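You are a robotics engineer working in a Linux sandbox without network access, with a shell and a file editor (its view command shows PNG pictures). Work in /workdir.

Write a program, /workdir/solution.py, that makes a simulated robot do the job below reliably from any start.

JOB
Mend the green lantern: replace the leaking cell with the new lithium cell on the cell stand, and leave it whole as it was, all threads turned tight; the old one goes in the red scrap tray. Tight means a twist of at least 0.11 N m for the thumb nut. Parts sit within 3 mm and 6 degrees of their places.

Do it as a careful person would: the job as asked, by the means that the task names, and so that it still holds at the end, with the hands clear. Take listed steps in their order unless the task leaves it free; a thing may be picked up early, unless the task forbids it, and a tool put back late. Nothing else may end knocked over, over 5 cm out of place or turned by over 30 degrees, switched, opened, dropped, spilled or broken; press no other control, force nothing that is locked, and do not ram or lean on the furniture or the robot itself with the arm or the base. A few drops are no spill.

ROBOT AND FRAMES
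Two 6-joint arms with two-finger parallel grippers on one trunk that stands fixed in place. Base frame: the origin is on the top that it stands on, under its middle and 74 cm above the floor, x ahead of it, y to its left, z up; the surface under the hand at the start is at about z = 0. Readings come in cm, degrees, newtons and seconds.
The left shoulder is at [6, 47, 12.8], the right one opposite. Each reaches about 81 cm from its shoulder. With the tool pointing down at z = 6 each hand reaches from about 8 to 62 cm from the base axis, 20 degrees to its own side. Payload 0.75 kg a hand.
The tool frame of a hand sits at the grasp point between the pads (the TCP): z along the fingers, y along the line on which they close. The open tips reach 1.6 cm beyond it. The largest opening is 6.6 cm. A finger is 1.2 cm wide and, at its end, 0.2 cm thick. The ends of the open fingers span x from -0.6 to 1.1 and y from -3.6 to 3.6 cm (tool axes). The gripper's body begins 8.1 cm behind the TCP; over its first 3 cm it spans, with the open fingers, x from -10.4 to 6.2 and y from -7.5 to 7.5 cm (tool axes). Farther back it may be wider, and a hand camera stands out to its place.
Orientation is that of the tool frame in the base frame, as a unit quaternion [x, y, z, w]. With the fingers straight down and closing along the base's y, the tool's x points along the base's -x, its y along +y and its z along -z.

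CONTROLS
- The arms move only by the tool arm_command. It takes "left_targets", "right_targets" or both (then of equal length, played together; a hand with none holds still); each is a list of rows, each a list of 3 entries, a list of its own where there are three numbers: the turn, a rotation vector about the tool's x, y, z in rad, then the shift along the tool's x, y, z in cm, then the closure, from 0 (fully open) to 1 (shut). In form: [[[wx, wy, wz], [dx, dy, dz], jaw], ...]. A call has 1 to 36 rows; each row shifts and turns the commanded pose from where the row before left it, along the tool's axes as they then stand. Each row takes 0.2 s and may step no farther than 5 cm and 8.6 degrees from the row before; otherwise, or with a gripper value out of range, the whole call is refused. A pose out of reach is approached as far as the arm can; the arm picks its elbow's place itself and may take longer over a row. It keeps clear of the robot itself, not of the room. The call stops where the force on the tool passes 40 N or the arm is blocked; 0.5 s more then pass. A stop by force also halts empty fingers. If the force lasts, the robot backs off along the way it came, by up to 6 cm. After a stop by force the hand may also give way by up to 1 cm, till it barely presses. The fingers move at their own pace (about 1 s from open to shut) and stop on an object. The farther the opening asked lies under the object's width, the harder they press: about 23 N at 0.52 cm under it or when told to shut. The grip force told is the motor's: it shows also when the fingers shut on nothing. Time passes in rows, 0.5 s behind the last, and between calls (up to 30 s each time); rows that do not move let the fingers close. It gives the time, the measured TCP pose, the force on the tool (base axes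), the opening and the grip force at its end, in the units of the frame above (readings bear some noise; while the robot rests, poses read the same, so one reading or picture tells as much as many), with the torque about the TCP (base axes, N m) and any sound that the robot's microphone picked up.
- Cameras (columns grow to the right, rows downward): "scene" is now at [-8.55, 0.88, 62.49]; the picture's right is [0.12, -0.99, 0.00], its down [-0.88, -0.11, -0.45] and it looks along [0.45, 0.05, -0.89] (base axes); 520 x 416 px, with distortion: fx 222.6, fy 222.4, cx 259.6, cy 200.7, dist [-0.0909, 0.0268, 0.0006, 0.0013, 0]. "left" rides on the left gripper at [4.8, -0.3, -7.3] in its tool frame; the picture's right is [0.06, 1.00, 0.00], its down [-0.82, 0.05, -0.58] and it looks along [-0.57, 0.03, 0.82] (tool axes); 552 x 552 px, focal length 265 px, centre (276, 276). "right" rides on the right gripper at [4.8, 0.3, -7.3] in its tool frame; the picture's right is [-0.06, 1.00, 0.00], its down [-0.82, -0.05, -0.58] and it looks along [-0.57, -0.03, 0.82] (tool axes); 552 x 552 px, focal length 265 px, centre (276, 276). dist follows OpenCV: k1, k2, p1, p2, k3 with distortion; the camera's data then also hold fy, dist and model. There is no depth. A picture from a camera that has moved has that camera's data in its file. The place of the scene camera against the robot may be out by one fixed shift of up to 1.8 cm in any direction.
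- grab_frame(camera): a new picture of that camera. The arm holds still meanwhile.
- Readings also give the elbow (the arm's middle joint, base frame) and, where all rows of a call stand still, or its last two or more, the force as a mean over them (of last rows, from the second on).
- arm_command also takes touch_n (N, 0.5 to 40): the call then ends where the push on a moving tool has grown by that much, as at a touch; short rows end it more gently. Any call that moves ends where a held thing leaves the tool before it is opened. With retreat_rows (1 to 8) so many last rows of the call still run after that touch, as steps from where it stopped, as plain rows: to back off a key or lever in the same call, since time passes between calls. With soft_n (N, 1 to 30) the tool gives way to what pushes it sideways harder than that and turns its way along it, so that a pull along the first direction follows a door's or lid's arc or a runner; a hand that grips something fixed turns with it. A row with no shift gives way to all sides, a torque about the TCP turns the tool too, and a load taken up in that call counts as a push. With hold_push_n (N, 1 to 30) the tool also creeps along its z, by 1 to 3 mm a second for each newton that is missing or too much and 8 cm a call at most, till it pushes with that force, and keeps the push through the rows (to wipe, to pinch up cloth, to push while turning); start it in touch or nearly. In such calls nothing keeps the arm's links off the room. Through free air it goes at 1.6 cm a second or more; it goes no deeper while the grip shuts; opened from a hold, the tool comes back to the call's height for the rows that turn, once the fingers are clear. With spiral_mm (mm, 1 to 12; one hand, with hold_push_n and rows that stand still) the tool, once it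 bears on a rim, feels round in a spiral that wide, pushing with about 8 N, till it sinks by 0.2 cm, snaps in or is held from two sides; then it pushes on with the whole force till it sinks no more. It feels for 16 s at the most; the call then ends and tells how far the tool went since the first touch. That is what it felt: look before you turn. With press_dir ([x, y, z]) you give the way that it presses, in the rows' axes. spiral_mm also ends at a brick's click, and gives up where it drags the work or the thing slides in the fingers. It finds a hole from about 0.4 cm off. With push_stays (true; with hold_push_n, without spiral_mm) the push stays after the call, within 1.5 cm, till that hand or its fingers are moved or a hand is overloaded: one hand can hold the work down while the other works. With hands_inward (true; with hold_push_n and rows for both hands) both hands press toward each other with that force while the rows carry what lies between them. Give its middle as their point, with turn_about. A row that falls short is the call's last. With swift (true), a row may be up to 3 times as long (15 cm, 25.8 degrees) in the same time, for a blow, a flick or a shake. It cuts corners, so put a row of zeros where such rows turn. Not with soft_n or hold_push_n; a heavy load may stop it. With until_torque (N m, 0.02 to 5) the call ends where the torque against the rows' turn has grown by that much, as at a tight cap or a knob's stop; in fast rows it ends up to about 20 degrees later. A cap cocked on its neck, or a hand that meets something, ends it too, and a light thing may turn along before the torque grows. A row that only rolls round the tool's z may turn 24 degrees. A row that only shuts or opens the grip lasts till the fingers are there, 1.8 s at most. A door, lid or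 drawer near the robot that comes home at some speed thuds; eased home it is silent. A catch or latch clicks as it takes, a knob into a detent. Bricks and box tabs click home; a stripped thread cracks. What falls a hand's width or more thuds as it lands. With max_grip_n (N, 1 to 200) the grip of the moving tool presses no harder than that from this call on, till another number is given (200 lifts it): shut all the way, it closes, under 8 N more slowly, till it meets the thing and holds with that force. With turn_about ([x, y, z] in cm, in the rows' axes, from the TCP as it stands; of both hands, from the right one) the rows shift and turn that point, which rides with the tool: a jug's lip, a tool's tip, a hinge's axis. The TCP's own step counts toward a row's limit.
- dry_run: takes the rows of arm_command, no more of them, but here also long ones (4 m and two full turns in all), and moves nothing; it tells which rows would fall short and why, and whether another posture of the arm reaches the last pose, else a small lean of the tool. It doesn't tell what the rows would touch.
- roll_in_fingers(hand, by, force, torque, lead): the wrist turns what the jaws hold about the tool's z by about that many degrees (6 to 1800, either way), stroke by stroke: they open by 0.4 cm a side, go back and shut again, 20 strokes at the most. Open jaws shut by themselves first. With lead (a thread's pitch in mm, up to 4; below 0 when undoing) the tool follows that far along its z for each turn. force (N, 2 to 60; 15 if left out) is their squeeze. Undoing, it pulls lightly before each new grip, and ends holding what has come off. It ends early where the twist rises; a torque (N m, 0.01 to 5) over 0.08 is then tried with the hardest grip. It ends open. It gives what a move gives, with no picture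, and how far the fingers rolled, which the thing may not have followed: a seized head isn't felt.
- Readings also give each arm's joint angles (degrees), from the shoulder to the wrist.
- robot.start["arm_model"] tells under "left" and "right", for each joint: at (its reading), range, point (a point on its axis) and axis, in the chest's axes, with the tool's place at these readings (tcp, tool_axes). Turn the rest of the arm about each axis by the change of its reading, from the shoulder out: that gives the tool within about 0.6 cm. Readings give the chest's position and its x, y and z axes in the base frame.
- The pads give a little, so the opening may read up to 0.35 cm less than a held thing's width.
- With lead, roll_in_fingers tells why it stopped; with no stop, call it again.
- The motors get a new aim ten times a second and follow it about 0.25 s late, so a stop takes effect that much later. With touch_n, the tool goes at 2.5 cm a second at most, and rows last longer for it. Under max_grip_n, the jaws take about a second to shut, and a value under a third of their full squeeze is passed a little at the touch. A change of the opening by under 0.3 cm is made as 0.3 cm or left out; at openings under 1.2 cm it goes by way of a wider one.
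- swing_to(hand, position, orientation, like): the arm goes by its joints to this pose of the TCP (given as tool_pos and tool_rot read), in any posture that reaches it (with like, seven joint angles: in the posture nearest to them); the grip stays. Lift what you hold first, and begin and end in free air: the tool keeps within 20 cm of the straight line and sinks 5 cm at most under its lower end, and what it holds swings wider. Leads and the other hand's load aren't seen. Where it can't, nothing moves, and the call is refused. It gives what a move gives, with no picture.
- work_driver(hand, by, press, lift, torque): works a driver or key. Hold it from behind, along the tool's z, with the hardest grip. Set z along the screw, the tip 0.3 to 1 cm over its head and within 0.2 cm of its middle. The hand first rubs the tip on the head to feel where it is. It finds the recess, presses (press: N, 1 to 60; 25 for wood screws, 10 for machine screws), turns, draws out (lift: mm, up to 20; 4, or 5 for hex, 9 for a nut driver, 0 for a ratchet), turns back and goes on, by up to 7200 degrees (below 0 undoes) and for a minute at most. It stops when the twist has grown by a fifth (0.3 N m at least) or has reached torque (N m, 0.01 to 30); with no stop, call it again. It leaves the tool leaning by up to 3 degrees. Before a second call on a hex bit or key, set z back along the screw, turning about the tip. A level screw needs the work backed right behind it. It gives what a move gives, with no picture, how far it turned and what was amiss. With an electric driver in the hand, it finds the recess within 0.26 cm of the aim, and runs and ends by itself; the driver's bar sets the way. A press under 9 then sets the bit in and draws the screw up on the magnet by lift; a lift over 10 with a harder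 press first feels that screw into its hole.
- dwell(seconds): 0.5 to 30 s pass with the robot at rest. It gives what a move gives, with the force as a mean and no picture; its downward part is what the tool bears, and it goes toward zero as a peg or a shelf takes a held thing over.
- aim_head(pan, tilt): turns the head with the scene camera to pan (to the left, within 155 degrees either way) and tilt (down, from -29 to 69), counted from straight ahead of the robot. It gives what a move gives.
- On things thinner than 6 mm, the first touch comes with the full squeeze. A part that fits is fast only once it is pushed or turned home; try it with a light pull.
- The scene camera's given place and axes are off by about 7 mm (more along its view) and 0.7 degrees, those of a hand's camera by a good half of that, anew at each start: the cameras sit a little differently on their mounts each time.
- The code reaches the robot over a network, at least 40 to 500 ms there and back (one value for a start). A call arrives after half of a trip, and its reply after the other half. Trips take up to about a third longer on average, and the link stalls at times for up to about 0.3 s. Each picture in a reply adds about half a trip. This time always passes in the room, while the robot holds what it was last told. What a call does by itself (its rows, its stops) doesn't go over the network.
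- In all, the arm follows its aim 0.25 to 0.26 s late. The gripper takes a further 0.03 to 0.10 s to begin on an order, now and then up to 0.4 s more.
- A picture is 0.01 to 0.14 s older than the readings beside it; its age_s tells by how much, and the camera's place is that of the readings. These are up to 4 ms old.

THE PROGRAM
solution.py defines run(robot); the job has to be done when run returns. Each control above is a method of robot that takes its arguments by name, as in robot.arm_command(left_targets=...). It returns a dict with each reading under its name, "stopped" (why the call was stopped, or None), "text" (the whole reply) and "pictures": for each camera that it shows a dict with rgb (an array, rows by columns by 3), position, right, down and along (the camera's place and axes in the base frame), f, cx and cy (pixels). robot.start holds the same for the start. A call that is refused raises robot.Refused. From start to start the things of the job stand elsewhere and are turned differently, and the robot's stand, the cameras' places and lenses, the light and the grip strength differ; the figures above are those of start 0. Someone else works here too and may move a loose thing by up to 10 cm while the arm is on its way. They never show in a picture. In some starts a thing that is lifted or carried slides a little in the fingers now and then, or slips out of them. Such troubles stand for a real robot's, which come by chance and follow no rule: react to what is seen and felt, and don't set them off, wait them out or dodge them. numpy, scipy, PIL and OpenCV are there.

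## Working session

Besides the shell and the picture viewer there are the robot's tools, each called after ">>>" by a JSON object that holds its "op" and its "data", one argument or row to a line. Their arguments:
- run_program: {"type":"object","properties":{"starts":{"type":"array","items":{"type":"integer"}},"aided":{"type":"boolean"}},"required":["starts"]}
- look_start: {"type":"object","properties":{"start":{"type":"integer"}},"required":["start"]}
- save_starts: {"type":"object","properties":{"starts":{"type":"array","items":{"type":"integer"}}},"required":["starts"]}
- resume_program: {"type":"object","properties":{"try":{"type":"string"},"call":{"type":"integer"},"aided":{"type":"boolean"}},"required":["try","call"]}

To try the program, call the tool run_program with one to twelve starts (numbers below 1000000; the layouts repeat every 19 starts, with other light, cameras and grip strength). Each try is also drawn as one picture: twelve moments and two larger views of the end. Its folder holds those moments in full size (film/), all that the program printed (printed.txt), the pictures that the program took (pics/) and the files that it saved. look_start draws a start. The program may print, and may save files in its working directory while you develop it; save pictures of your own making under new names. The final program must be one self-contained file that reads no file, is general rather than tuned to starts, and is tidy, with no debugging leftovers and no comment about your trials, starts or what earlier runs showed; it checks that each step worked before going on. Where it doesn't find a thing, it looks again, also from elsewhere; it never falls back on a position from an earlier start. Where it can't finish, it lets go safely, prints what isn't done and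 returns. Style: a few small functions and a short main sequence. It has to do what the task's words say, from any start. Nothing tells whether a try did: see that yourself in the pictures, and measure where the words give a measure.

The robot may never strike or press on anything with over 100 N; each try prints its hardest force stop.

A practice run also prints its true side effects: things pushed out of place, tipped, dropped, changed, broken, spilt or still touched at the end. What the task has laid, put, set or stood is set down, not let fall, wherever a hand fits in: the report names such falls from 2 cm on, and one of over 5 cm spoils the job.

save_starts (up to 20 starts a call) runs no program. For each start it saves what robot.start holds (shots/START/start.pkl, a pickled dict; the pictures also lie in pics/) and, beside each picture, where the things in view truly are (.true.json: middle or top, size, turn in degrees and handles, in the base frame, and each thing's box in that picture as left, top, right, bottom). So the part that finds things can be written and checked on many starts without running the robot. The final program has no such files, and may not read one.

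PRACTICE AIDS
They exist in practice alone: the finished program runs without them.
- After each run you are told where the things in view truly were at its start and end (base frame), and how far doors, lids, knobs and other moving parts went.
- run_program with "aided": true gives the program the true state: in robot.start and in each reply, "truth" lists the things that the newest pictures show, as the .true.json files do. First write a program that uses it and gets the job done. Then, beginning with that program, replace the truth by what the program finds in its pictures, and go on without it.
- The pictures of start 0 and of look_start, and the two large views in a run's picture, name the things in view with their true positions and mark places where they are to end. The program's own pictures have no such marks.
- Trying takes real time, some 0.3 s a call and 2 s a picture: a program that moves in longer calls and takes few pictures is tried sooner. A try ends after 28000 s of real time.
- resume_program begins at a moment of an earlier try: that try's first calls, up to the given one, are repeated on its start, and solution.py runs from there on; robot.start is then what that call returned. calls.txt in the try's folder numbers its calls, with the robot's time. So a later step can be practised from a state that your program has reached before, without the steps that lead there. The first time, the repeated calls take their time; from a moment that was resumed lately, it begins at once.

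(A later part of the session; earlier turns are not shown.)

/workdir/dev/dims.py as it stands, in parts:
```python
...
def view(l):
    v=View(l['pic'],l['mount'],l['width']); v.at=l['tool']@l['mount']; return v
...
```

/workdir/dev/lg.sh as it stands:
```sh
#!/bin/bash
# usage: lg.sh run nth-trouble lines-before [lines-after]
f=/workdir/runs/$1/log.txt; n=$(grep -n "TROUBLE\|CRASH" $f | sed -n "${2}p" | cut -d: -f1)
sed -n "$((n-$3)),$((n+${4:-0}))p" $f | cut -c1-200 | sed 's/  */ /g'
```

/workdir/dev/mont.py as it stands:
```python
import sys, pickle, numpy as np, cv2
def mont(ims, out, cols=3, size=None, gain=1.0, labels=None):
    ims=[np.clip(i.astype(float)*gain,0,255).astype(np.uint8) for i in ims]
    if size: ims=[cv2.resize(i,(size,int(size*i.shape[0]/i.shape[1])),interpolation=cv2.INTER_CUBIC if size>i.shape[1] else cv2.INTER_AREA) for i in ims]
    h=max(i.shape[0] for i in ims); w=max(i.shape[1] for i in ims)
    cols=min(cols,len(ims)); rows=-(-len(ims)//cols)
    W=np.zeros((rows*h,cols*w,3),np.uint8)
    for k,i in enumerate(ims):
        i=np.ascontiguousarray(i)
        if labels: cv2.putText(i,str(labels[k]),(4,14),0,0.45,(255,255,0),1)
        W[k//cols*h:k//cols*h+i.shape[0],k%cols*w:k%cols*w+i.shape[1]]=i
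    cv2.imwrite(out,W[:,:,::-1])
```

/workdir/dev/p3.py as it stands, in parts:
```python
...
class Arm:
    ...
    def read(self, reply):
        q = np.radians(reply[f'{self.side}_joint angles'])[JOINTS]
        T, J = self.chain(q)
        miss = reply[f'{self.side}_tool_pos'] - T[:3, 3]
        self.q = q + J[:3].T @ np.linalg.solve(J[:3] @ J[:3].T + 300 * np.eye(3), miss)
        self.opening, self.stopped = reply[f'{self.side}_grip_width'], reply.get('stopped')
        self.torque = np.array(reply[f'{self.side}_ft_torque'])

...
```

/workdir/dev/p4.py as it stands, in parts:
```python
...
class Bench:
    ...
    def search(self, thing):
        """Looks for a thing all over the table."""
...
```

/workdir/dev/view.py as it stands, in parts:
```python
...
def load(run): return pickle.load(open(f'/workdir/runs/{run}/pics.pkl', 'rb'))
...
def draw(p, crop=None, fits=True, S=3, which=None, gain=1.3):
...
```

```bash
cd /workdir && cat > dev/holds.py <<'EOF'
import sys, glob, re, numpy as np
num=r'-?\d+\.?\d*'
for d in sorted(sum((glob.glob(f'/workdir/runs/{p}_start*') for p in sys.argv[1:]), []), key=lambda d: int(d.split('start')[1])):
    L=open(d+'/log.txt').read().split('\n'); prev=None
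    for i,l in enumerate(L):
        if 'grip 0 ->' in l: prev=None
        m=re.search(r'hold ([a-z ]+) \[.*true \[(.*?)\] z(\S+) yaw (\S+) tilt (\d+) est \[(.*?)\] z (\S+) w (\S+)',l)
        if not m: continue
        q=[re.search(r' q (\S+) .* d \[(.*?)\].*lean (\S+)',x) for x in L[i-2:i]]
        dz=float(m[3])-float(m[7])
        if not all(q): continue
        gap=float(q[1][1])-float(q[0][1])
        if (prev is not None and abs(dz-prev)>0.3) or gap>0.12 or int(m[5])>2 or (prev is None and abs(dz)>0.45):
            print(d.split('/')[-1],l.split()[0],m[1],'dz %.2f'%dz,'prev',prev and round(prev,2),'tilt',m[5],'firm',q[0][1],'slid',q[1][1],' '.join(q[1][2].split()),'lean',q[1][3],'w',m[8])
        prev=dz
EOF
python3 dev/holds.py 023 020 | awk '!(/start7/ && $2>470)'
```

```text
023_start0 336 leaking cell dz 0.09 prev None tilt 1 firm 0.55 slid 0.72 0.03 -0.18 0.53 lean 0.76 w 1.68
023_start0 344 leaking cell dz 0.49 prev 0.09 tilt 1 firm 0.48 slid 0.78 -0.06 -0.13 0.46 lean 1.7 w 1.68
023_start1 275 leaking cell dz -0.56 prev None tilt 0 firm 0.46 slid 0.85 0.03 -0.01 0.56 lean 2.11 w 1.65
023_start1 283 leaking cell dz -0.66 prev -0.56 tilt 2 firm 0.76 slid 0.9 0.07 0.1 -0.12 lean 1.08 w 1.65
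020_start1 277 leaking cell dz -0.06 prev None tilt 0 firm 0.57 slid 0.75 0.02 0.14 0.06 lean 2.53 w 1.65
020_start1 329 new cell dz -0.03 prev -0.03 tilt 0 firm 0.57 slid 0.81 0.27 -0.15 0.35 lean 1.72 w 1.65
023_start2 340 leaking cell dz -0.61 prev None tilt 0 firm 0.33 slid 0.89 0.02 -0.03 0.64 lean 0.41 w 1.65
023_start2 348 leaking cell dz 0.00 prev -0.61 tilt 2 firm 0.78 slid 0.86 -0. -0.01 0.01 lean 1.59 w 1.65
020_start3 214 leaking cell dz 0.04 prev None tilt 1 firm 0.8 slid 0.93 -0.09 0.05 0.01 lean 1.36 w 1.65
020_start3 287 leaking cell dz -0.15 prev 0.04 tilt 0 firm 0.73 slid 0.9 0.21 0.21 -0.16 lean 1.01 w 1.68
020_start3 343 new cell dz 0.04 prev -0.02 tilt 1 firm 0.64 slid 0.79 0.09 -0.06 0.01 lean 1.6 w 1.65
020_start3 439 thumb nut dz -0.11 prev 0.0 tilt 1 firm 0.58 slid 0.98 0.01 -0. -0.17 lean 2.4 w 2.69
020_start3 553 lantern dz -0.08 prev None tilt 0 firm 0.56 slid 0.73 -0.08 0.01 0.1 lean 0.95 w 5.52
020_start4 210 leaking cell dz -0.01 prev None tilt 0 firm 0.74 slid 0.91 0.02 0.07 -0.19 lean 1.22 w 1.64
020_start4 215 leaking cell dz 0.05 prev -0.01 tilt 0 firm 0.65 slid 0.88 0.05 -0.14 -0.32 lean 0.38 w 1.64
020_start4 278 leaking cell dz -0.05 prev None tilt 1 firm 0.66 slid 0.81 0.12 0.14 0.01 lean 1.6 w 1.66
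020_start4 355 new cell dz 0.01 prev None tilt 0 firm 0.57 slid 0.83 0.02 0.09 -0.37 lean 0.41 w 1.64
020_start4 362 new cell dz 0.03 prev -0.16 tilt 1 firm 0.6 slid 0.8 -0.06 -0.1 -0.08 lean 1.98 w 1.64
020_start5 210 leaking cell dz -0.01 prev None tilt 1 firm 0.73 slid 0.87 -0.02 0.08 -0.05 lean 2.49 w 1.64
020_start5 259 new cell dz -0.06 prev None tilt 1 firm 0.78 slid 0.91 -0.01 -0.03 -0.22 lean 0.69 w 1.66
020_start5 266 new cell dz -0.03 prev -0.12 tilt 1 firm 0.57 slid 0.75 0.03 -0.13 -0.07 lean 2.18 w 1.66
023_start6 217 leaking cell dz 0.02 prev None tilt 1 firm 0.71 slid 0.91 -0.05 -0.01 -0.2 lean 1.64 w 1.66
023_start6 222 leaking cell dz 0.17 prev 0.02 tilt 2 firm 0.6 slid 0.82 -0.01 0.06 -0.18 lean 2.29 w 1.66
023_start6 327 new cell dz -0.03 prev None tilt 1 firm 0.51 slid 0.71 -0.02 0.02 -0.09 lean 1.46 w 1.66
023_start6 433 thumb nut dz 0.23 prev None tilt 0 firm 0.61 slid 0.97 0.03 -0.03 -0.3 lean 0.45 w 2.84
023_start7 270 leaking cell dz 0.00 prev None tilt 0 firm 0.55 slid 0.78 -0.08 -0.01 -0.15 lean 1.34 w 1.64
023_start7 346 leaking cell dz -0.12 prev -0.01 tilt 0 firm 0.56 slid 0.87 0.04 0.04 -0.14 lean 2.27 w 1.64
023_start7 384 new cell dz -0.01 prev None tilt 1 firm 0.56 slid 0.78 0.05 -0.03 -0.31 lean 0.14 w 1.67
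023_start7 388 new cell dz -0.49 prev -0.01 tilt 0 firm 0.68 slid 0.82 0.08 0.05 -0.33 lean 0.57 w 1.67
023_start7 440 cover dz -0.81 prev 0.0 tilt 0 firm 0.78 slid 0.77 0.19 -0.14 -0.01 lean 1.75 w 5.52
023_start8 274 new cell dz -0.02 prev None tilt 1 firm 0.69 slid 0.81 0.03 -0.04 0.01 lean 0.64 w 1.63
023_start8 318 new cell dz 0.03 prev None tilt 0 firm 0.59 slid 0.83 -0. -0.02 -0.05 lean 0.83 w 1.63
023_start9 331 leaking cell dz -0.07 prev None tilt 1 firm 0.58 slid 0.77 0.03 0.01 -0.13 lean 2.5 w 1.64
023_start9 339 leaking cell dz -0.35 prev -0.07 tilt 0 firm 0.54 slid 0.69 -0.01 -0.03 -0.03 lean 1.53 w 1.64
023_start10 272 leaking cell dz 0.25 prev None tilt 1 firm 0.4 slid 0.84 0.01 -0.01 -0.31 lean 0.92 w 1.64
023_start10 280 leaking cell dz -0.13 prev 0.25 tilt 2 firm 0.76 slid 0.78 0.03 -0. -0.04 lean 1.52 w 1.64
```

```bash
cd /workdir && python3 - <<'EOF'
import sys; sys.argv=sys.argv[:1]
exec(open('/workdir/dev/view.py').read().split("if __name__")[0])
A=load('023_start7'); B=load('023_start6')
pick=lambda P,calls:[draw(p,None,True,2,1,1.5) for p in P if p['call'] in calls]
nut=[p for p in B if p['load']=='thumb nut']
mont(pick(A,(436,440,455,384,388))+[draw(nut[-1],None,True,2,1,1.5)],'/tmp/v.png',3,520)
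EOF
```

```text
(no output)
```

View /tmp/v.png

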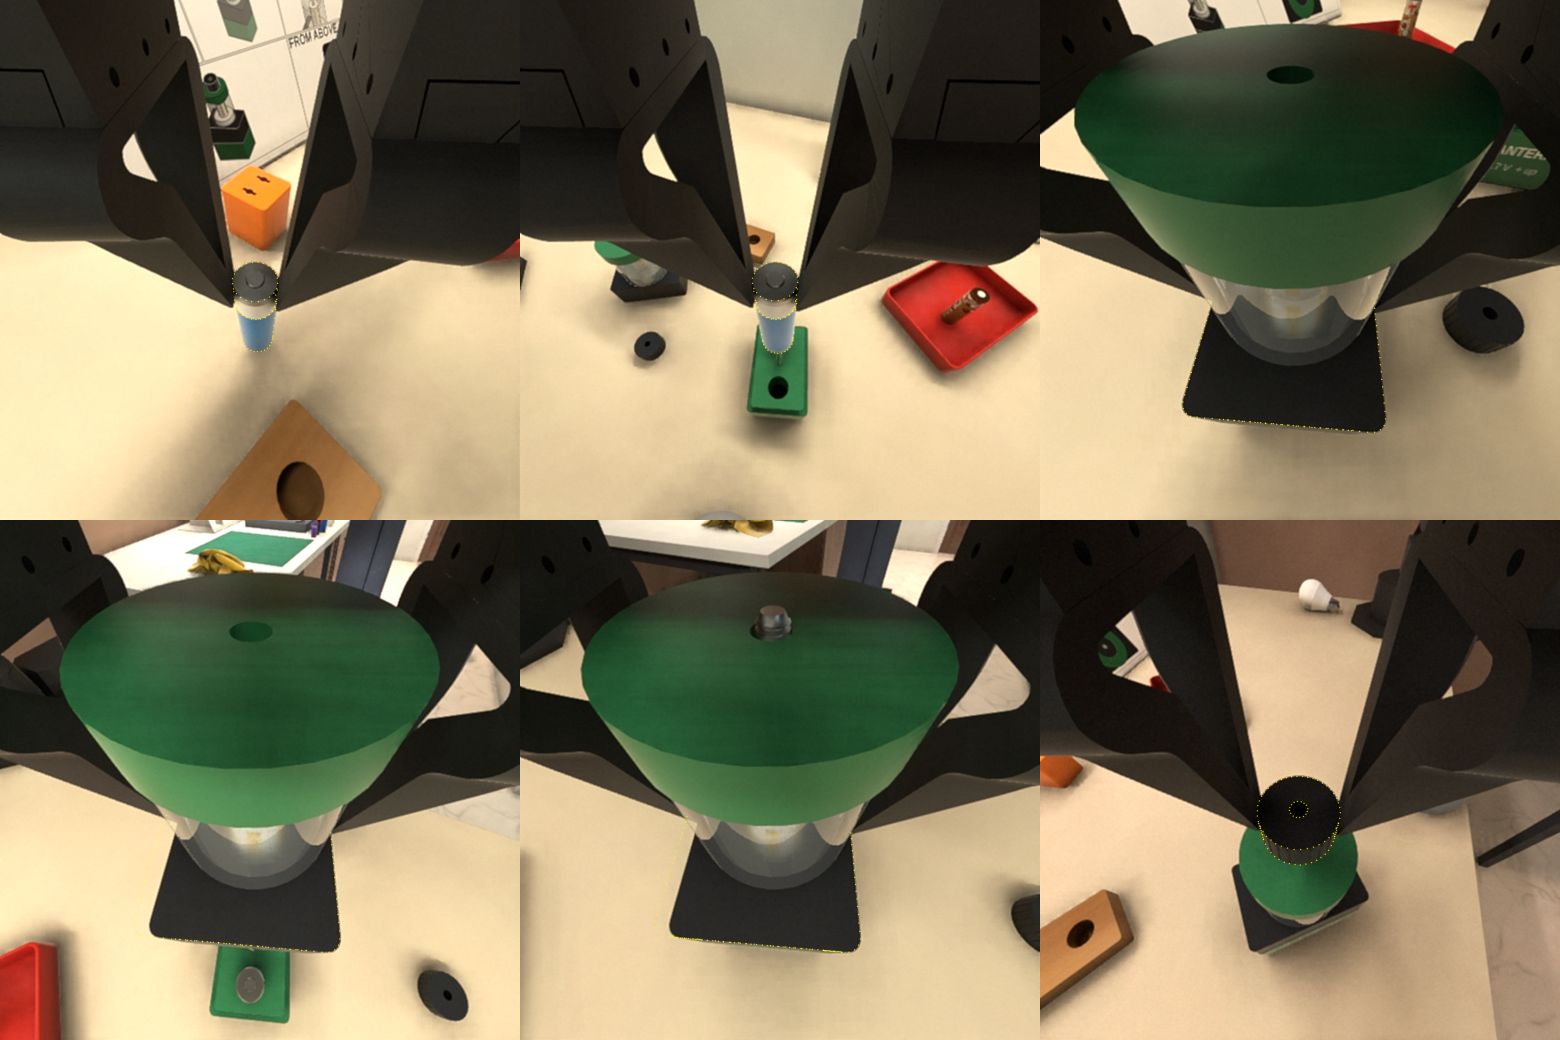

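```bash
cd /workdir && sed -n '/^ 505/,/^ 562/p' runs/023_start7/log.txt | grep "hold\|measure\|grip\|TROUBLE\|pinp" | sed 's/  */ /g' | cut -c1-150; python3 - <<'EOF'
import pickle
for p in pickle.load(open('runs/023_start7/pics.pkl','rb')):
    if 505<p['call']<562:
        d={t['name']:t for t in p['truth']}
        print(p['call'],p['tool'][:3,3].round(1),[(k.split()[-1][:4], d[k]['centre'], d[k]['tilt']) for k in ('cell cover','lantern globe','lantern hood') if k in d])
EOF
dev/lg.sh 023_start1 1 16 | grep -v "fit #"; dev/lg.sh 023_start1 2 6;  dev/lg.sh 023_start8 1 6
```

```text
 509 TROUBLE the cover does not go in
 518 hold cover [ 0.36 -0. 0.94] axis [-0.17 0.03] true [21.9, 21.7] z1.5 yaw -58.0 tilt 1 est [21.5 22.06 3.68] z 1.98 w 5.52
 522 l grip 7.1 -> 6.6 0.2 [21.9 21.5 3.97]
 525 measure cover True [21.76 21.78 0. ] 121.95 None proud -0.12 true [22.2, 21.4] z0.0 yaw -58.0 tilt 0
 526 l grip 8.1 -> 6.6 0.2 [21.89 21.52 13.64]
 528 r grip 4.75 -> 4.74 0.1 [ 31.98 -47. 25.12]
 532 measure lantern True [16.64 1.66 0. ] 19.65 None proud -0.17 true [17.0, 1.6] z0.0 yaw -160.0 tilt 0
 542 pinpoint [16.68 1.63 0. ] 19.6 true [17.0, 1.6] z0.0 yaw -160.0 tilt 0
 543 l grip 6.6 -> 6.6 0.0 [16.72 1.53 18.95]
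 547 measure cover True [21.82 21.76 0. ] 121.95 None proud -0.11 true [22.2, 21.4] z0.0 yaw -58.0 tilt 0
 549 l grip 7.1 -> 6.6 0.1 [22.06 21.6 12.71]
 551 measure cover True [21.75 21.81 0. ] 122.05 None proud -0.14 true [22.2, 21.4] z0.0 yaw -58.0 tilt 0
 554 l grip 0 -> 5.52 26.5 [21.99 21.62 3.55]
 557 hold cover [ 0.29 -0. 0.95] axis [-0.05 0.01] true [22.3, 21.5] z1.8 yaw -57.0 tilt 0 est [21.78 21.86 3.51] z 1.81 w 5.52
 561 TROUBLE the cover is not in the hand
518 [21.7 21.8  5.5] [('cove', [21.9, 21.7, 3.2], 1), ('glob', [21.9, 21.7, 7.4], 1), ('hood', [21.9, 21.7, 10.3], 1)]
525 [21.9 21.5 13.6] [('cove', [22.2, 21.4, 1.7], 0), ('glob', [22.2, 21.4, 5.9], 0), ('hood', [22.1, 21.3, 8.8], 0)]
532 [16.4  1.6 19.6] [('cove', [22.2, 21.4, 1.7], 0), ('glob', [22.2, 21.4, 5.9], 0), ('hood', [22.1, 21.3, 8.8], 0)]
535 [16.7  1.6 19.1] [('cove', [22.2, 21.4, 1.7], 0), ('glob', [22.2, 21.4, 5.9], 0), ('hood', [22.1, 21.3, 8.8], 0)]
538 [16.6  1.7 18.7] [('cove', [22.2, 21.4, 1.7], 0), ('glob', [22.2, 21.4, 5.9], 0), ('hood', [22.1, 21.3, 8.8], 0)]
542 [16.7  1.5 18.9] [('cove', [22.2, 21.4, 1.7], 0), ('glob', [22.2, 21.4, 5.9], 0), ('hood', [22.1, 21.3, 8.8], 0)]
547 [21.9 21.9 19.4] [('cove', [22.2, 21.4, 1.7], 0), ('glob', [22.2, 21.4, 5.9], 0), ('hood', [22.1, 21.3, 8.8], 0)]
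551 [22.1 21.6 12.7] [('cove', [22.2, 21.4, 1.7], 0), ('glob', [22.2, 21.4, 5.9], 0), ('hood', [22.1, 21.3, 8.8], 0)]
557 [21.9 21.6  5.4] [('cove', [22.3, 21.5, 3.5], 0), ('glob', [22.2, 21.4, 7.7], 0), ('hood', [22.2, 21.4, 10.6], 0)]
561 [12.6  0.2 20.1] [('cove', [22.2, 21.4, 1.7], 0), ('glob', [22.1, 21.4, 5.9], 0), ('hood', [13.2, 0.3, 19.8], 5)]
 328 hold new cell [0.27 0. 0.88] axis [-0.08 -0.14] true [28.0, 6.1] z16.5 yaw 110.0 tilt 0 est [27.81 6.1 18.94] z 16.52 w 1.65
 329 l move [28.28 5.96 23.08] err [-0.11 -0.06 0.02] [-0. -0.1 0.2] F [1.2, -3.4, 1.7] w 1.65
 330 l move [28.28 5.96 12.58] err [-0. 0.11 -0.01] [ 0.2 -0.1 -0. ] F [-0.1, 1.5, -1.4] w 1.65
 332 hold new cell [0.27 0. 0.88] axis [-0.08 -0.14] true [28.7, 5.9] z6.0 yaw 110.0 tilt 0 est [28.5 5.96 8.43] z 6.01 w 1.65
 333 l move [28.28 5.96 11.98] err [ 0.09 -0.07 0.12] [0. 0.2 0. ] F [1.5, -3.0, 0.4] w 1.65
 334 l move [28.28 5.96 11.98] err [-0.04 0.05 -0.16] [ 0. -0.2 -0. ] F [-0.4, 1.1, -0.9] w 1.65
 335 l move [28.28 5.96 11.98] err [-0. -0. -0.17] [-0. 0.1 0. ] F [3.5, -4.4, 0.1] w 1.65
 336 l move [28.28 5.96 11.98] err [-0.02 0.05 -0.02] [ 0.2 -0. -0. ] F [0.3, -2.0, -1.3] w 1.65
 337 l PUSH [28.28 5.96 11.07] err [-0.04 0. 0.11] [-0.1 -0. 0. ] F [0.2, -0.5, -0.7] w 1.65
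 338 l PUSH [28.28 5.96 10.18] err [-0.06 0.07 0.1 ] [-0. 0.1 0. ] F [-0.5, 0.3, -0.9] w 1.65
 339 l PUSH [28.28 5.96 8.78] err [-0.04 0. 0.19] [-0.2 0.1 -0. ] F [1.2, -0.7, -0.5] w 1.65
 340 l PUSH [28.28 5.96 7.28] err [0.02 0.05 0.6 ] [-0.2 0.5 0. ] F [-1.7, 3.2, -0.8] w 1.65
 340 TROUBLE the new cell does not go home
 490 l move [19.71 21.51 4.5 ] err [-0. -0.07 0.09] [-0. -0.4 -0.1] F [-0.3, 0.8, -1.0] w 6.58
 491 l grip 4.5 -> 4.48 0.1 [19.69 21.44 4.59]
 493 fit #90 n2 q 0.0 [19.62 21.38 0.02] d [ 0.03 -0.35 0.02] yaw -28.13 lean 0.0
 493 spot [31.22 -9.37 0. ] 0.5
 493 fit #90 n2 wide q 0.02 [17.32 22.2 -0.01] d [-2.27 0.47 -0.01] yaw -28.13 lean 0.0
 493 measure thumb nut False [19.59 21.73 0. ] -28.13 None proud -0.1 true [13.6, 27.1] z0.0 yaw 30.0 tilt 0
 493 TROUBLE the thumb nut has moved
 413 r grip 4.5 -> 4.48 0.1 [ 20.06 -18.06 4.55]
 415 fit #79 n2 q 0.01 [ 19.65 -18.05 0.01] d [-0.33 0.36 0.01] yaw 106.95 lean 0.0
 415 spot [37.41 6.45 0. ] 0.71
 415 fit #79 n2 wide q 0.06 [ 19.46 -15.51 0.05] d [-0.52 2.9 0.05] yaw 106.95 lean 0.0
 415 fit #79 n2 wide q 0.0 [37.41 6.45 0. ] d [0. 0. 0.] yaw 106.95 lean 0.0
 415 measure thumb nut False [ 19.98 -18.41 0. ] 106.95 None proud -0.02 true [19.3, -11.8] z0.0 yaw -27.0 tilt 0
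 415 TROUBLE the thumb nut has moved
```

```bash
cd /workdir && grep -n "^55[3-9]\|^56[01]" runs/023_start7/calls.txt | cut -d: -f2 | tr '\n' ';'; cat > /tmp/exp.py <<'EOF'
import numpy as np
def run(robot):
    for k in range(16):
        r = robot.arm_command(left_targets=[[[0,0,0],[0,0,-0.4],1.0]]*2)
        t = {t['name']: t for t in robot.grab_frame(camera='left')['truth']}
        print(r['clock'], r['left_tool_pos'][2], r['left_grip_width'], r['left_grasp_force'], r['stopped'] or '', [t[n]['foot_top_z'][0] for n in ('cell cover','lantern globe','lantern hood') if n in t], [l for l in r['text'].split('\n') if 'sound' in l or 'heard' in l])
EOF
cp /tmp/exp.py solution.py
```

```text
553 1161.8 s arm_command;554 1163.6 s arm_command;555 1166.3 s arm_command;556 1167.5 s dwell;557 1167.8 s grab_frame;558 1171.7 s arm_command;559 1177.4 s arm_command;560 1178.7 s dwell;561 1178.8 s grab_frame;
```

>>> {"op": "resume_program", "data": {
  "try": "023_start7",
  "call": 557,
  "aided": true
}}

```text
start 7: the program ran to its end; ended at 1191 s after 32 calls; force stops 0; side effects: ln hood is still touched; picture: runs/024_start7/film.png
truly, at the start (base frame, cm): lantern base middle [16.7, 0.4, 7.6], turned -174.0 degrees; lithium cell middle [38.0, 9.0, 3.3], turned -138.0 degrees; cell cover middle [16.7, 0.4, 5.9], turned -174.0 degrees; reflector disc middle [16.7, 0.4, 8.1], turned -174.0 degrees; lantern globe middle [16.7, 0.4, 10.1], turned -174.0 degrees; lantern hood middle [16.7, 0.4, 13.0], turned -174.0 degrees; thumb nut middle [16.7, 0.4, 14.8], turned -174.0 degrees; red scrap tray top [32.9, -15.6, 0.4], turned 141.0 degrees; cell stand middle [32.0, 15.0, 1.0], turned -90.0 degrees; scrap tray middle [32.9, -15.6, 1.4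], turned 141.0 degrees; travel adapter middle [45.0, 2.0, 2.3], turned -82.0 degrees; leaflet middle [60.1, -12.6, 13.3], turned -91.0 degrees
truly, at the end (base frame, cm): lantern base middle [17.0, 1.6, 7.6], turned -160.0 degrees; lithium cell middle [18.9, 2.3, 3.8], turned -160.0 degrees; lithium cell middle [15.0, 0.8, 3.8], turned -67.0 degrees; cell cover middle [22.1, 21.7, 1.7], turned -57.0 degrees; reflector disc middle [22.0, 21.6, 3.9], turned -58.0 degrees; diode tower middle [22.1, 21.8, 6.1], turned -54.0 degrees; lantern globe middle [22.0, 21.6, 5.9], turned -57.0 degrees; lantern hood middle [22.0, 21.5, 18.6], turned -57.0 degrees; thumb nut middle [13.4, 16.8, 0.8], turned -94.0 degrees; leaking cell middle [31.2, -15.4, 3.7], turned 107.0 degrees; red scrap tray top [32.9, -15.6, 0.4], turned 141.0 degrees; cell stand middle [32.0, 15.0, 1.0], turned -90.0 degrees; light bulb middle [25.0, -58.0, 2.9], turned -8.0 degrees; travel adapter middle [45.0, 2.0, 2.3], turned -82.0 degrees; scrap tray middle [32.9, -15.6, 1.4], turned 141.0 degrees
1169.0 5.98 5.52 26.7  [2.0, 5.5, 9.9] []
1170.4 6.72 5.52 27.2  [2.8, 6.2, 10.6] []
1171.8 7.47 5.52 27.2  [3.5, 7.0, 11.4] []
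1173.3 8.3 5.36 25.4  [0.0, 3.4, 7.9] []
1174.7 9.12 5.36 27.0  [0.0, 3.4, 8.7] []
1176.2 9.93 5.36 26.7  [0.0, 3.4, 9.5] []
1177.6 10.78 5.36 26.8  [0.0, 3.4, 10.3] []
1179.0 11.54 5.36 26.8  [0.0, 3.4, 11.1] []
1180.5 12.43 5.36 26.7  [0.0, 3.4, 12.0] []
1181.9 13.26 5.36 26.8  [0.0, 3.4, 12.8] []
1183.3 13.94 5.36 26.9  [0.0, 3.4, 13.5] []
1184.7 14.81 5.36 26.9  [0.0, 3.4, 14.4] []
1186.1 15.58 5.36 26.7  [0.0, 3.4, 15.1] []
1187.6 16.42 5.36 26.7  [0.0, 3.4, 16.0] []
1189.0 17.21 5.36 26.8  [0.0, 3.4, 16.7] []
1190.5 17.98 5.36 26.6  [0.0, 3.4, 17.5] []
```

```bash
cd /workdir && ls dev && wc -l dev/p*.py && cat dev/mk.sh && cat dev/p1.py
```

```text
arm1.py
dims.py
e1.py
e10.py
e11.py
e2.py
e3.py
e4.py
e5.py
e6.py
e7.py
e8.py
e9.py
ed.py
fingercal.pkl
fingercal.py
holds.py
hook.py
kin0.py
lg.sh
lib0.py
mk.sh
mont.py
mv.py
p1.py
p2.py
p3.py
p4.py
p5.py
plot.py
show.py
sum.py
t1.py
t10.py
t2.py
t3.pkl
t3.py
t4.py
t5.py
t6.py
t7.py
t8.py
t9.py
view.py
vis0.py
x1.py
  162 dev/p1.py
  167 dev/p2.py
  235 dev/p3.py
  224 dev/p4.py
  424 dev/p5.py
   13 dev/plot.py
 1225 total
#!/bin/bash
# usage: mk.sh [run step] [extra.py]; builds the development solution
cd /workdir
R=None; [ -n "$2" ] && R="('$1', $2)"
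{ cat dev/p1.py dev/p2.py dev/p3.py dev/p4.py dev/p5.py; [ -n "$3" ] && cat $3; echo "RESUME = $R"; cat dev/hook.py; } > solution.py
python3 -m py_compile solution.py
[ -n "$2" ] && python3 -c "import pickle; print('resume at call', pickle.load(open('runs/$1/state$2.pkl','rb'))['calls'])"
true
"""Swaps the leaking cell of the lantern.

The thumb nut comes off, the cover is lifted off the rod with all that stands on it, the cells
are changed, and all goes back in reverse. Things are found by colour, then measured by fitting
their edges in the hand cameras' pictures. Lengths are in cm; poses are 4 x 4 matrices.
"""
from collections import namedtuple
from contextlib import contextmanager
from functools import cached_property

import cv2
import numpy as np
from numpy.linalg import inv, norm
from scipy.linalg import block_diag
from scipy.spatial.transform import Rotation


class Trouble(Exception):
    """A step has not worked."""


# ---------------------------------------------------------------- poses

def frame(position=(0, 0, 0), axes=np.eye(3)):
    T = np.eye(4)
    T[:3, :3], T[:3, 3] = axes, position
    return T


def turn(axis, degrees):
    return Rotation.from_euler(axis, degrees, degrees=True).as_matrix()


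def upright(position, yaw=0.0):
    return frame(position, turn('z', yaw))


def pointing(position, yaw, pitch=0.0):
    """A tool pose with the fingers down, or pitched forward, and the camera behind them."""
    return frame(position, turn('z', yaw) @ turn('y', -pitch) @ np.diag([-1.0, 1.0, -1.0]))


def nudge(x):
    return frame(x[:3], Rotation.from_rotvec(x[3:]).as_matrix())


def twist(T):
    return np.r_[T[:3, 3], Rotation.from_matrix(T[:3, :3]).as_rotvec()]


def apply(T, points):
    return np.asarray(points, float) @ T[:3, :3].T + T[:3, 3]


def up(T, rise):
    return frame([0, 0, rise]) @ T


def heading(T):
    return np.degrees(np.arctan2(-T[0, 1], T[1, 1]))


def lean(T):
    return np.degrees(np.arccos(np.clip(T[2, 2], -1, 1)))


def apart(A, B):
    return norm(A[:2, 3] - B[:2, 3])


def wrap(angle, period=360):
    return (angle + period / 2) % period - period / 2


def unit(v):
    return v / (norm(v, axis=-1, keepdims=True) + 1e-12)


# ---------------------------------------------------------------- shapes

# An upright prism with half sizes hx, hy and corner radius r. A mouth is just the rim of a hole;
# the flanks of a glossy solid mirror what is round them, and count for less.
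Solid = namedtuple('Solid', 'hx hy r z0 z1 x mouth glossy', defaults=(0.0, False, False))


def drum(diameter, z0, z1, **kind):
    return Solid(diameter / 2, diameter / 2, diameter / 2, z0, z1, **kind)


def mouth(diameter, z):
    return drum(diameter, z, z, mouth=True)


def shifted(shape, z, x=0.0):
    return [s._replace(z0=s.z0 + z, z1=s.z1 + z, x=s.x + x) for s in shape]


COVER_SEAT, NUT_SEAT, CELL_SEAT = 4.2, 14.0, 0.5
SOCKET_X, SOCKET_TOP, ROD_TOP = 2.12, 4.8, 15.2
THREAD, PITCH = 0.6, 0.1
NUT = [drum(3.0, 0, 1.6), mouth(0.66, 1.6)]
OLD_CELL = [drum(1.77, 0, 6.45, glossy=True), mouth(0.76, 6.6)]
NEW_CELL = [drum(1.8, 0, 4.85, glossy=True), drum(1.72, 4.85, 6.45, glossy=True)]
COVER = [Solid(4.2, 2.8, 0.4, 0, 3.4)]
GLOBE = [drum(5.4, 3.4, 8.4)]
HOOD = [drum(5.8, 8.4, 9.8), mouth(0.72, 9.8)]
STACK = COVER + [drum(4.5, 3.4, 4.4), drum(2.2, 4.4, 7.7)] + HOOD
BASE = [Solid(4.2, 2.8, 0.35, 0, COVER_SEAT), Solid(3.82, 2.42, 0.33, COVER_SEAT, SOCKET_TOP),
        drum(0.56, SOCKET_TOP, ROD_TOP)]
TRAY, TRAY_FLOOR = [Solid(7.5, 5.5, 0.8, 0, 2.7)], 0.4


def rim(solid, step):
    """Points round a solid's cross-section, and their outward normals."""
    a, b = solid.hx - solid.r, solid.hy - solid.r
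    corners = np.array([[a, b], [-a, b], [-a, -b], [a, -b]])
    centres, angles = [], []
    for k, corner in enumerate(corners):
        side = corners[(k + 1) % 4] - corner
        n, m = max(4, int(solid.r * np.pi / 2 / step)), int(norm(side) / step)
        centres += [corner] * n + [corner + side * (i + 0.5) / m for i in range(m)]
        angles += list(k + (np.arange(n) + 0.5) / n) + [k + 1] * m
    angles = np.array(angles) * np.pi / 2
    normals = np.c_[np.cos(angles), np.sin(angles)]
    return np.array(centres) + solid.r * normals + [solid.x, 0], normals


def contour(shape, eye, step):
    """Points and tangents of a shape's rims, and of its flanks as an eye sees them."""
    points, tangents = [], []
    for solid in shape:
        p, n = rim(solid, step)
        for z in {solid.z0, solid.z1}:
            points.append(np.c_[p, np.full(len(p), z)])
            tangents.append(np.c_[-n[:, 1], n[:, 0], np.zeros(len(p))])
        facing = ((eye[:2] - p) * n).sum(1)
        z = np.arange(solid.z0 + step / 2, solid.z1, step * (5 if solid.glossy else 1))
        for i in np.flatnonzero(facing * np.roll(facing, -1) < 0):
            pair = [i, (i + 1) % len(p)]
            share = np.abs(facing[pair[::-1]]) / np.abs(facing[pair]).sum()
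            flank = share @ (p - solid.r * n)[pair] + solid.r * unit(share @ n[pair])
            points.append(np.c_[np.tile(flank, (len(z), 1)), z])
            tangents.append(np.tile([0, 0, 1.0], (len(z), 1)))
    return np.vstack(points), np.vstack(tangents)


def hidden(points, eye, shape, grow):
    """Which points a slightly grown or shrunk shape hides from an eye."""
    behind = np.zeros(len(points), bool)
    rays = eye - points + 1e-9
    for s in shape:
        if s.mouth:
            continue
        a = (np.array([s.x - s.hx, -s.hy, s.z0]) - grow - points) / rays
        b = (np.array([s.x + s.hx, s.hy, s.z1]) + grow - points) / rays
        enter, leave = np.minimum(a, b).max(1).clip(0, 1), np.maximum(a, b).min(1).clip(0, 1)
        t = enter[:, None] + np.outer(leave - enter, np.linspace(0, 1, 9))
        out = np.abs(points[:, None, :2] + t[..., None] * rays[:, None, :2] - [s.x, 0]) - [s.hx - s.r, s.hy - s.r]
        behind |= (leave > enter) & (norm(out.clip(0), axis=2).min(1) < s.r + grow)
    return behind
```

```bash
cd /workdir && cat dev/p2.py
```

```text
# ---------------------------------------------------------------- pictures

# Corners of a finger in the tool frame, y counted from its inner face.
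FINGER_EDGE = np.array([[1.602, 1.819, -2.13], [0.896, 0.163, 1.47], [0.896, 0.008, 1.47],
                        [-0.088, 0.008, 1.47], [-1.929, 0.516, -3.63]])
FINGER_MASK = np.array([[1.6, 1.82, -2], [0.9, 0.16, 1.6], [0.9, 0, 1.6], [-0.09, 0, 1.6],
                        [-2.9, 0.6, -6.2], [-2.9, 0.6, -9], [2, 9, -9], [3, 4.95, -5]])
GRID, POLE_FOOT = 0.5, 10
TABLE = np.stack(np.meshgrid(np.arange(5, 56, GRID), np.arange(-50, 50, GRID), [0], indexing='ij'), -1)[:, :, 0]

Fit = namedtuple('Fit', 'pose quality information')


class View:
    """A picture without distortion, and the pose of the camera that took it."""

    def __init__(self, picture, pose):
        self.rgb, self.f, self.pose = picture['rgb'], picture['f'], pose
        self.centre = np.array([picture['cx'], picture['cy']]) - 0.5
        if 'dist' in picture:
            K = np.array([[self.f, 0, self.centre[0]], [0, self.f, self.centre[1]], [0, 0, 1]])
            self.rgb = cv2.undistort(self.rgb, K, np.array(picture['dist'], float))
        self.tone = cv2.GaussianBlur(np.log(self.rgb.astype(np.float32) + 20), (0, 0), 0.7)
        self.gx, self.gy = (cv2.Sobel(self.tone, -1, i, 1 - i, ksize=1) / 2 for i in (1, 0))
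        self.clear = np.pad(np.ones(np.array(self.rgb.shape[:2]) - 6, np.uint8), 3)

    def blank(self, corners):
        outline = [self.pixels(corners).round().astype(np.int32)]
        cv2.fillPoly(self.clear, outline, 0)
        cv2.polylines(self.clear, outline, True, 0, 5)

    def pixels(self, points):
        p = apply(inv(self.pose), points)
        return p[..., :2] / p[..., 2:].clip(0.5) * self.f + self.centre

    def sample(self, image, pixels):
        i = np.round(pixels).astype(int).clip(0, np.array(self.clear.shape[::-1]) - 1)
        return image[i[..., 1], i[..., 0]]

    def across(self, pixels, normals, offsets):
        """Colour gradients across and along edges, at some offsets to their sides."""
        at = (pixels[:, None] + offsets[:, None] * normals[:, None]).astype(np.float32)
        gx, gy = (cv2.remap(g, at, None, cv2.INTER_CUBIC) for g in (self.gx, self.gy))
        nx, ny = normals[:, None, :1], normals[:, None, 1:]
        return gx * nx + gy * ny, gx * ny - gy * nx, self.sample(self.clear, at)

    @cached_property
    def edge_maps(self):
        """Blurred edge strength at half size, for each of eight directions."""
        maps = []
        for a in np.arange(8) * np.pi / 8:
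            across = norm(self.gx * np.cos(a) + self.gy * np.sin(a), axis=2)
            along = norm(self.gx * np.sin(a) - self.gy * np.cos(a), axis=2)
            strength = np.tanh((across - 1.5 * along).clip(0) / 0.08).astype(np.float32) * self.clear
            maps.append(cv2.GaussianBlur(cv2.dilate(strength, np.ones((3, 3))), (0, 0), 1.2)[::2, ::2])
        return np.array(maps)

    @cached_property
    def colours(self):
        """Masks of the colours that matter, judged against the table's own."""
        at = self.pixels(TABLE[10:80:2, 40:160:2])
        seen = self.sample(self.tone, at)[self.sample(self.clear, at) > 0]
        r, g, b = np.moveaxis(self.tone - np.median(seen, axis=0), 2, 0)
        masks = dict(green=(g - r > 0.3) & (g - b > 0.05) & (g < -0.25), blue=(b - r > 0.25) & (b - g > 0.08),
                     red=(r - g > 0.6) & (g - b < 0.3), brown=(r - b > 0.2) & (g < -0.4),
                     dark=(g < -0.8) & (abs(r - g) < 0.25), table=(abs(r - g) < 0.08) & (abs(g - b) < 0.1) & (g > -0.7))
        masks['other'] = ~(masks['green'] | masks['blue'] | masks['red'] | masks['dark'])
        return {name: mask & (self.clear > 0) for name, mask in masks.items()}

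    def share(self, marks, places):
        """How many of a thing's colour marks show, were it to stand at some places."""
        toward = unit((self.pose[:3, 3] - places) * [1, 1, 0])
        beside = np.cross([0, 0, 1], toward)
        return np.mean([self.sample(self.colours[colour], self.pixels(places + a * toward + b * beside + [0, 0, z]))
                        for colour, a, b, z in marks], axis=0)

    def spot(self, marks):
        """Where on the table a thing's colour marks fit best, and the share of them that do."""
        score = self.share(marks, TABLE)
        smooth = cv2.GaussianBlur(score, (0, 0), 1) * (norm(TABLE, axis=2) > POLE_FOOT)
        peak = TABLE.reshape(-1, 3)[smooth.argmax()]
        top = (norm(TABLE - peak, axis=2) < 4) & (smooth > smooth.max() - 0.03)
        return TABLE[top].mean(0), score[top].max()

    def edges(self, shape, pose, others, step=0.2):
        """Points and tangents of the edges of a shape that neither it nor other shapes hide."""
        eye = (inv(pose) @ self.pose)[:3, 3]
        points, tangents = contour(shape, eye, step)
        keep = ~hidden(points, eye, shape, -0.02)
        for other, at in others:
            keep &= ~hidden(apply(inv(at) @ pose, points), (inv(at) @ self.pose)[:3, 3], other, 0.03)
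        return points[keep], tangents[keep]

    def trace(self, points, tangents, pose):
        pixels = self.pixels(apply(pose, points))
        along = unit(self.pixels(apply(pose, points + 0.01 * tangents)) - pixels)
        return pixels, np.c_[-along[:, 1], along[:, 0]]

    def slide(self, shape, guess, others, sigma, reach, tries):
        """Scored poses: variations of a guess, each slid across the picture to its best match."""
        points, tangents = self.edges(shape, guess, others, 0.4 if shape[0].hx > 2 else 0.2)
        if len(points) < 10:
            return []
        h, eye, middle = reach // 2, self.pose[:3, 3], frame(points.mean(0))
        padded = np.pad(self.edge_maps, ((0, 0), (2 * h + 1,) * 2, (2 * h + 1,) * 2))
        windows = np.lib.stride_tricks.sliding_window_view(padded, (2 * h + 1,) * 2, (1, 2))
        aim, random, found = (guess @ middle)[:3, 3], np.random.default_rng(0), []
        for k in range(tries):
            pose = guess @ middle @ nudge(random.normal(size=6) * sigma * 0.6 * (k > 0))
            pose[:3, 3] = eye + unit(aim - eye) * norm(pose[:3, 3] - eye)
            pixels, normals = self.trace(points, tangents, pose @ inv(middle))
            way = np.round(np.arctan2(normals[:, 1], normals[:, 0]) / np.pi * 8).astype(int) % 8
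            i = (np.round(pixels / 2).astype(int) + h + 1).clip(0, np.array(windows.shape[2:0:-1]) - 1)
            score = windows[way, i[:, 1], i[:, 0]].mean(0)
            shift = 2 * (np.array(np.unravel_index(score.argmax(), score.shape))[::-1] - h)
            ray = self.pose[:3, :3] @ np.r_[(self.pixels(aim) + shift - self.centre) / self.f, 1]
            swing = Rotation.align_vectors([unit(ray)], [unit(aim - eye)])[0].as_matrix()
            found.append((score.max(), frame(eye, swing) @ frame(-eye) @ pose @ inv(middle), guess))
        return found

    def fit(self, shape, pose, guess, sigma, others):
        """Draws a pose onto the nearest edges, held near a guess by its standard deviations."""
        prior = np.diag(np.asarray(sigma, float) ** -2)
        for reach in (6, 4, 3, 2, 1.5, 1.5):
            points, tangents = self.edges(shape, pose, others)
            pixels, normals = self.trace(points, tangents, pose)
            keep = self.sample(self.clear, pixels) > 0
            if keep.sum() < 20:
                return Fit(pose, 0.0, prior)
            points, pixels, normals = points[keep], pixels[keep], normals[keep]
            offsets = np.arange(-reach, reach + 0.01, 0.25)
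            across, along, clear = self.across(pixels, normals, offsets)
            miss, slope = crest((norm(across, axis=2) - 0.7 * norm(along, axis=2)).clip(0) * clear, offsets, 0.06)
            strength = np.tanh(slope / 0.04) ** 2
            J = np.stack([((self.pixels(apply(pose @ nudge(e), points)) - pixels) * normals).sum(1) / 1e-4
                          for e in 1e-4 * np.eye(6)], 1)
            step, information = robust_step(J, miss, strength, reach, prior, twist(inv(guess) @ pose))
            pose = pose @ nudge(step)
        return Fit(pose, np.mean(strength * (abs(miss - J @ step) < 0.8)), information)

    def find(self, shape, guesses, sigma, others=(), reach=12, tries=12):
        """The best fit of a shape within some pixels of one of the guessed poses."""
        starts = [s for guess in guesses for s in self.slide(shape, guess, others, np.array(sigma), reach, tries)]
        starts.sort(key=lambda start: -start[0])
        fits = [self.fit(shape, pose, guess, sigma, others) for _, pose, guess in starts[:2 + reach // 15]]
        return max(fits, key=lambda fit: fit.quality, default=Fit(guesses[0], 0.0, None))


def crest(profiles, offsets, strong):
    """The place and height of each profile's best peak: a strong one, near the middle."""
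    a, b, c = profiles[:, :-2], profiles[:, 1:-1], profiles[:, 2:]
    height = b * ((b >= c) & (b > a)).astype(float)
    place = offsets[1:-1] + (0.125 * (a - c) / np.minimum(a - 2 * b + c, -1e-9)).clip(-0.25, 0.25)
    best = (np.tanh(height / strong) * np.exp(-0.5 * (offsets[1:-1] / offsets[-1]) ** 2)).argmax(1)
    return place[np.arange(len(best)), best], height[np.arange(len(best)), best]


def robust_step(J, miss, strength, reach, prior, offset):
    """A least-squares step that plays down stray edges."""
    step = np.zeros(6)
    for scale in reach / np.array([2, 3, 4, 4]):
        weight = strength / (1 + ((J @ step - miss) / scale) ** 2) / max(1.0, scale) ** 2
        information = J.T @ (J * weight[:, None]) + prior
        step = np.linalg.solve(information, J.T @ (weight * miss) - prior @ offset)
    return step, information
```

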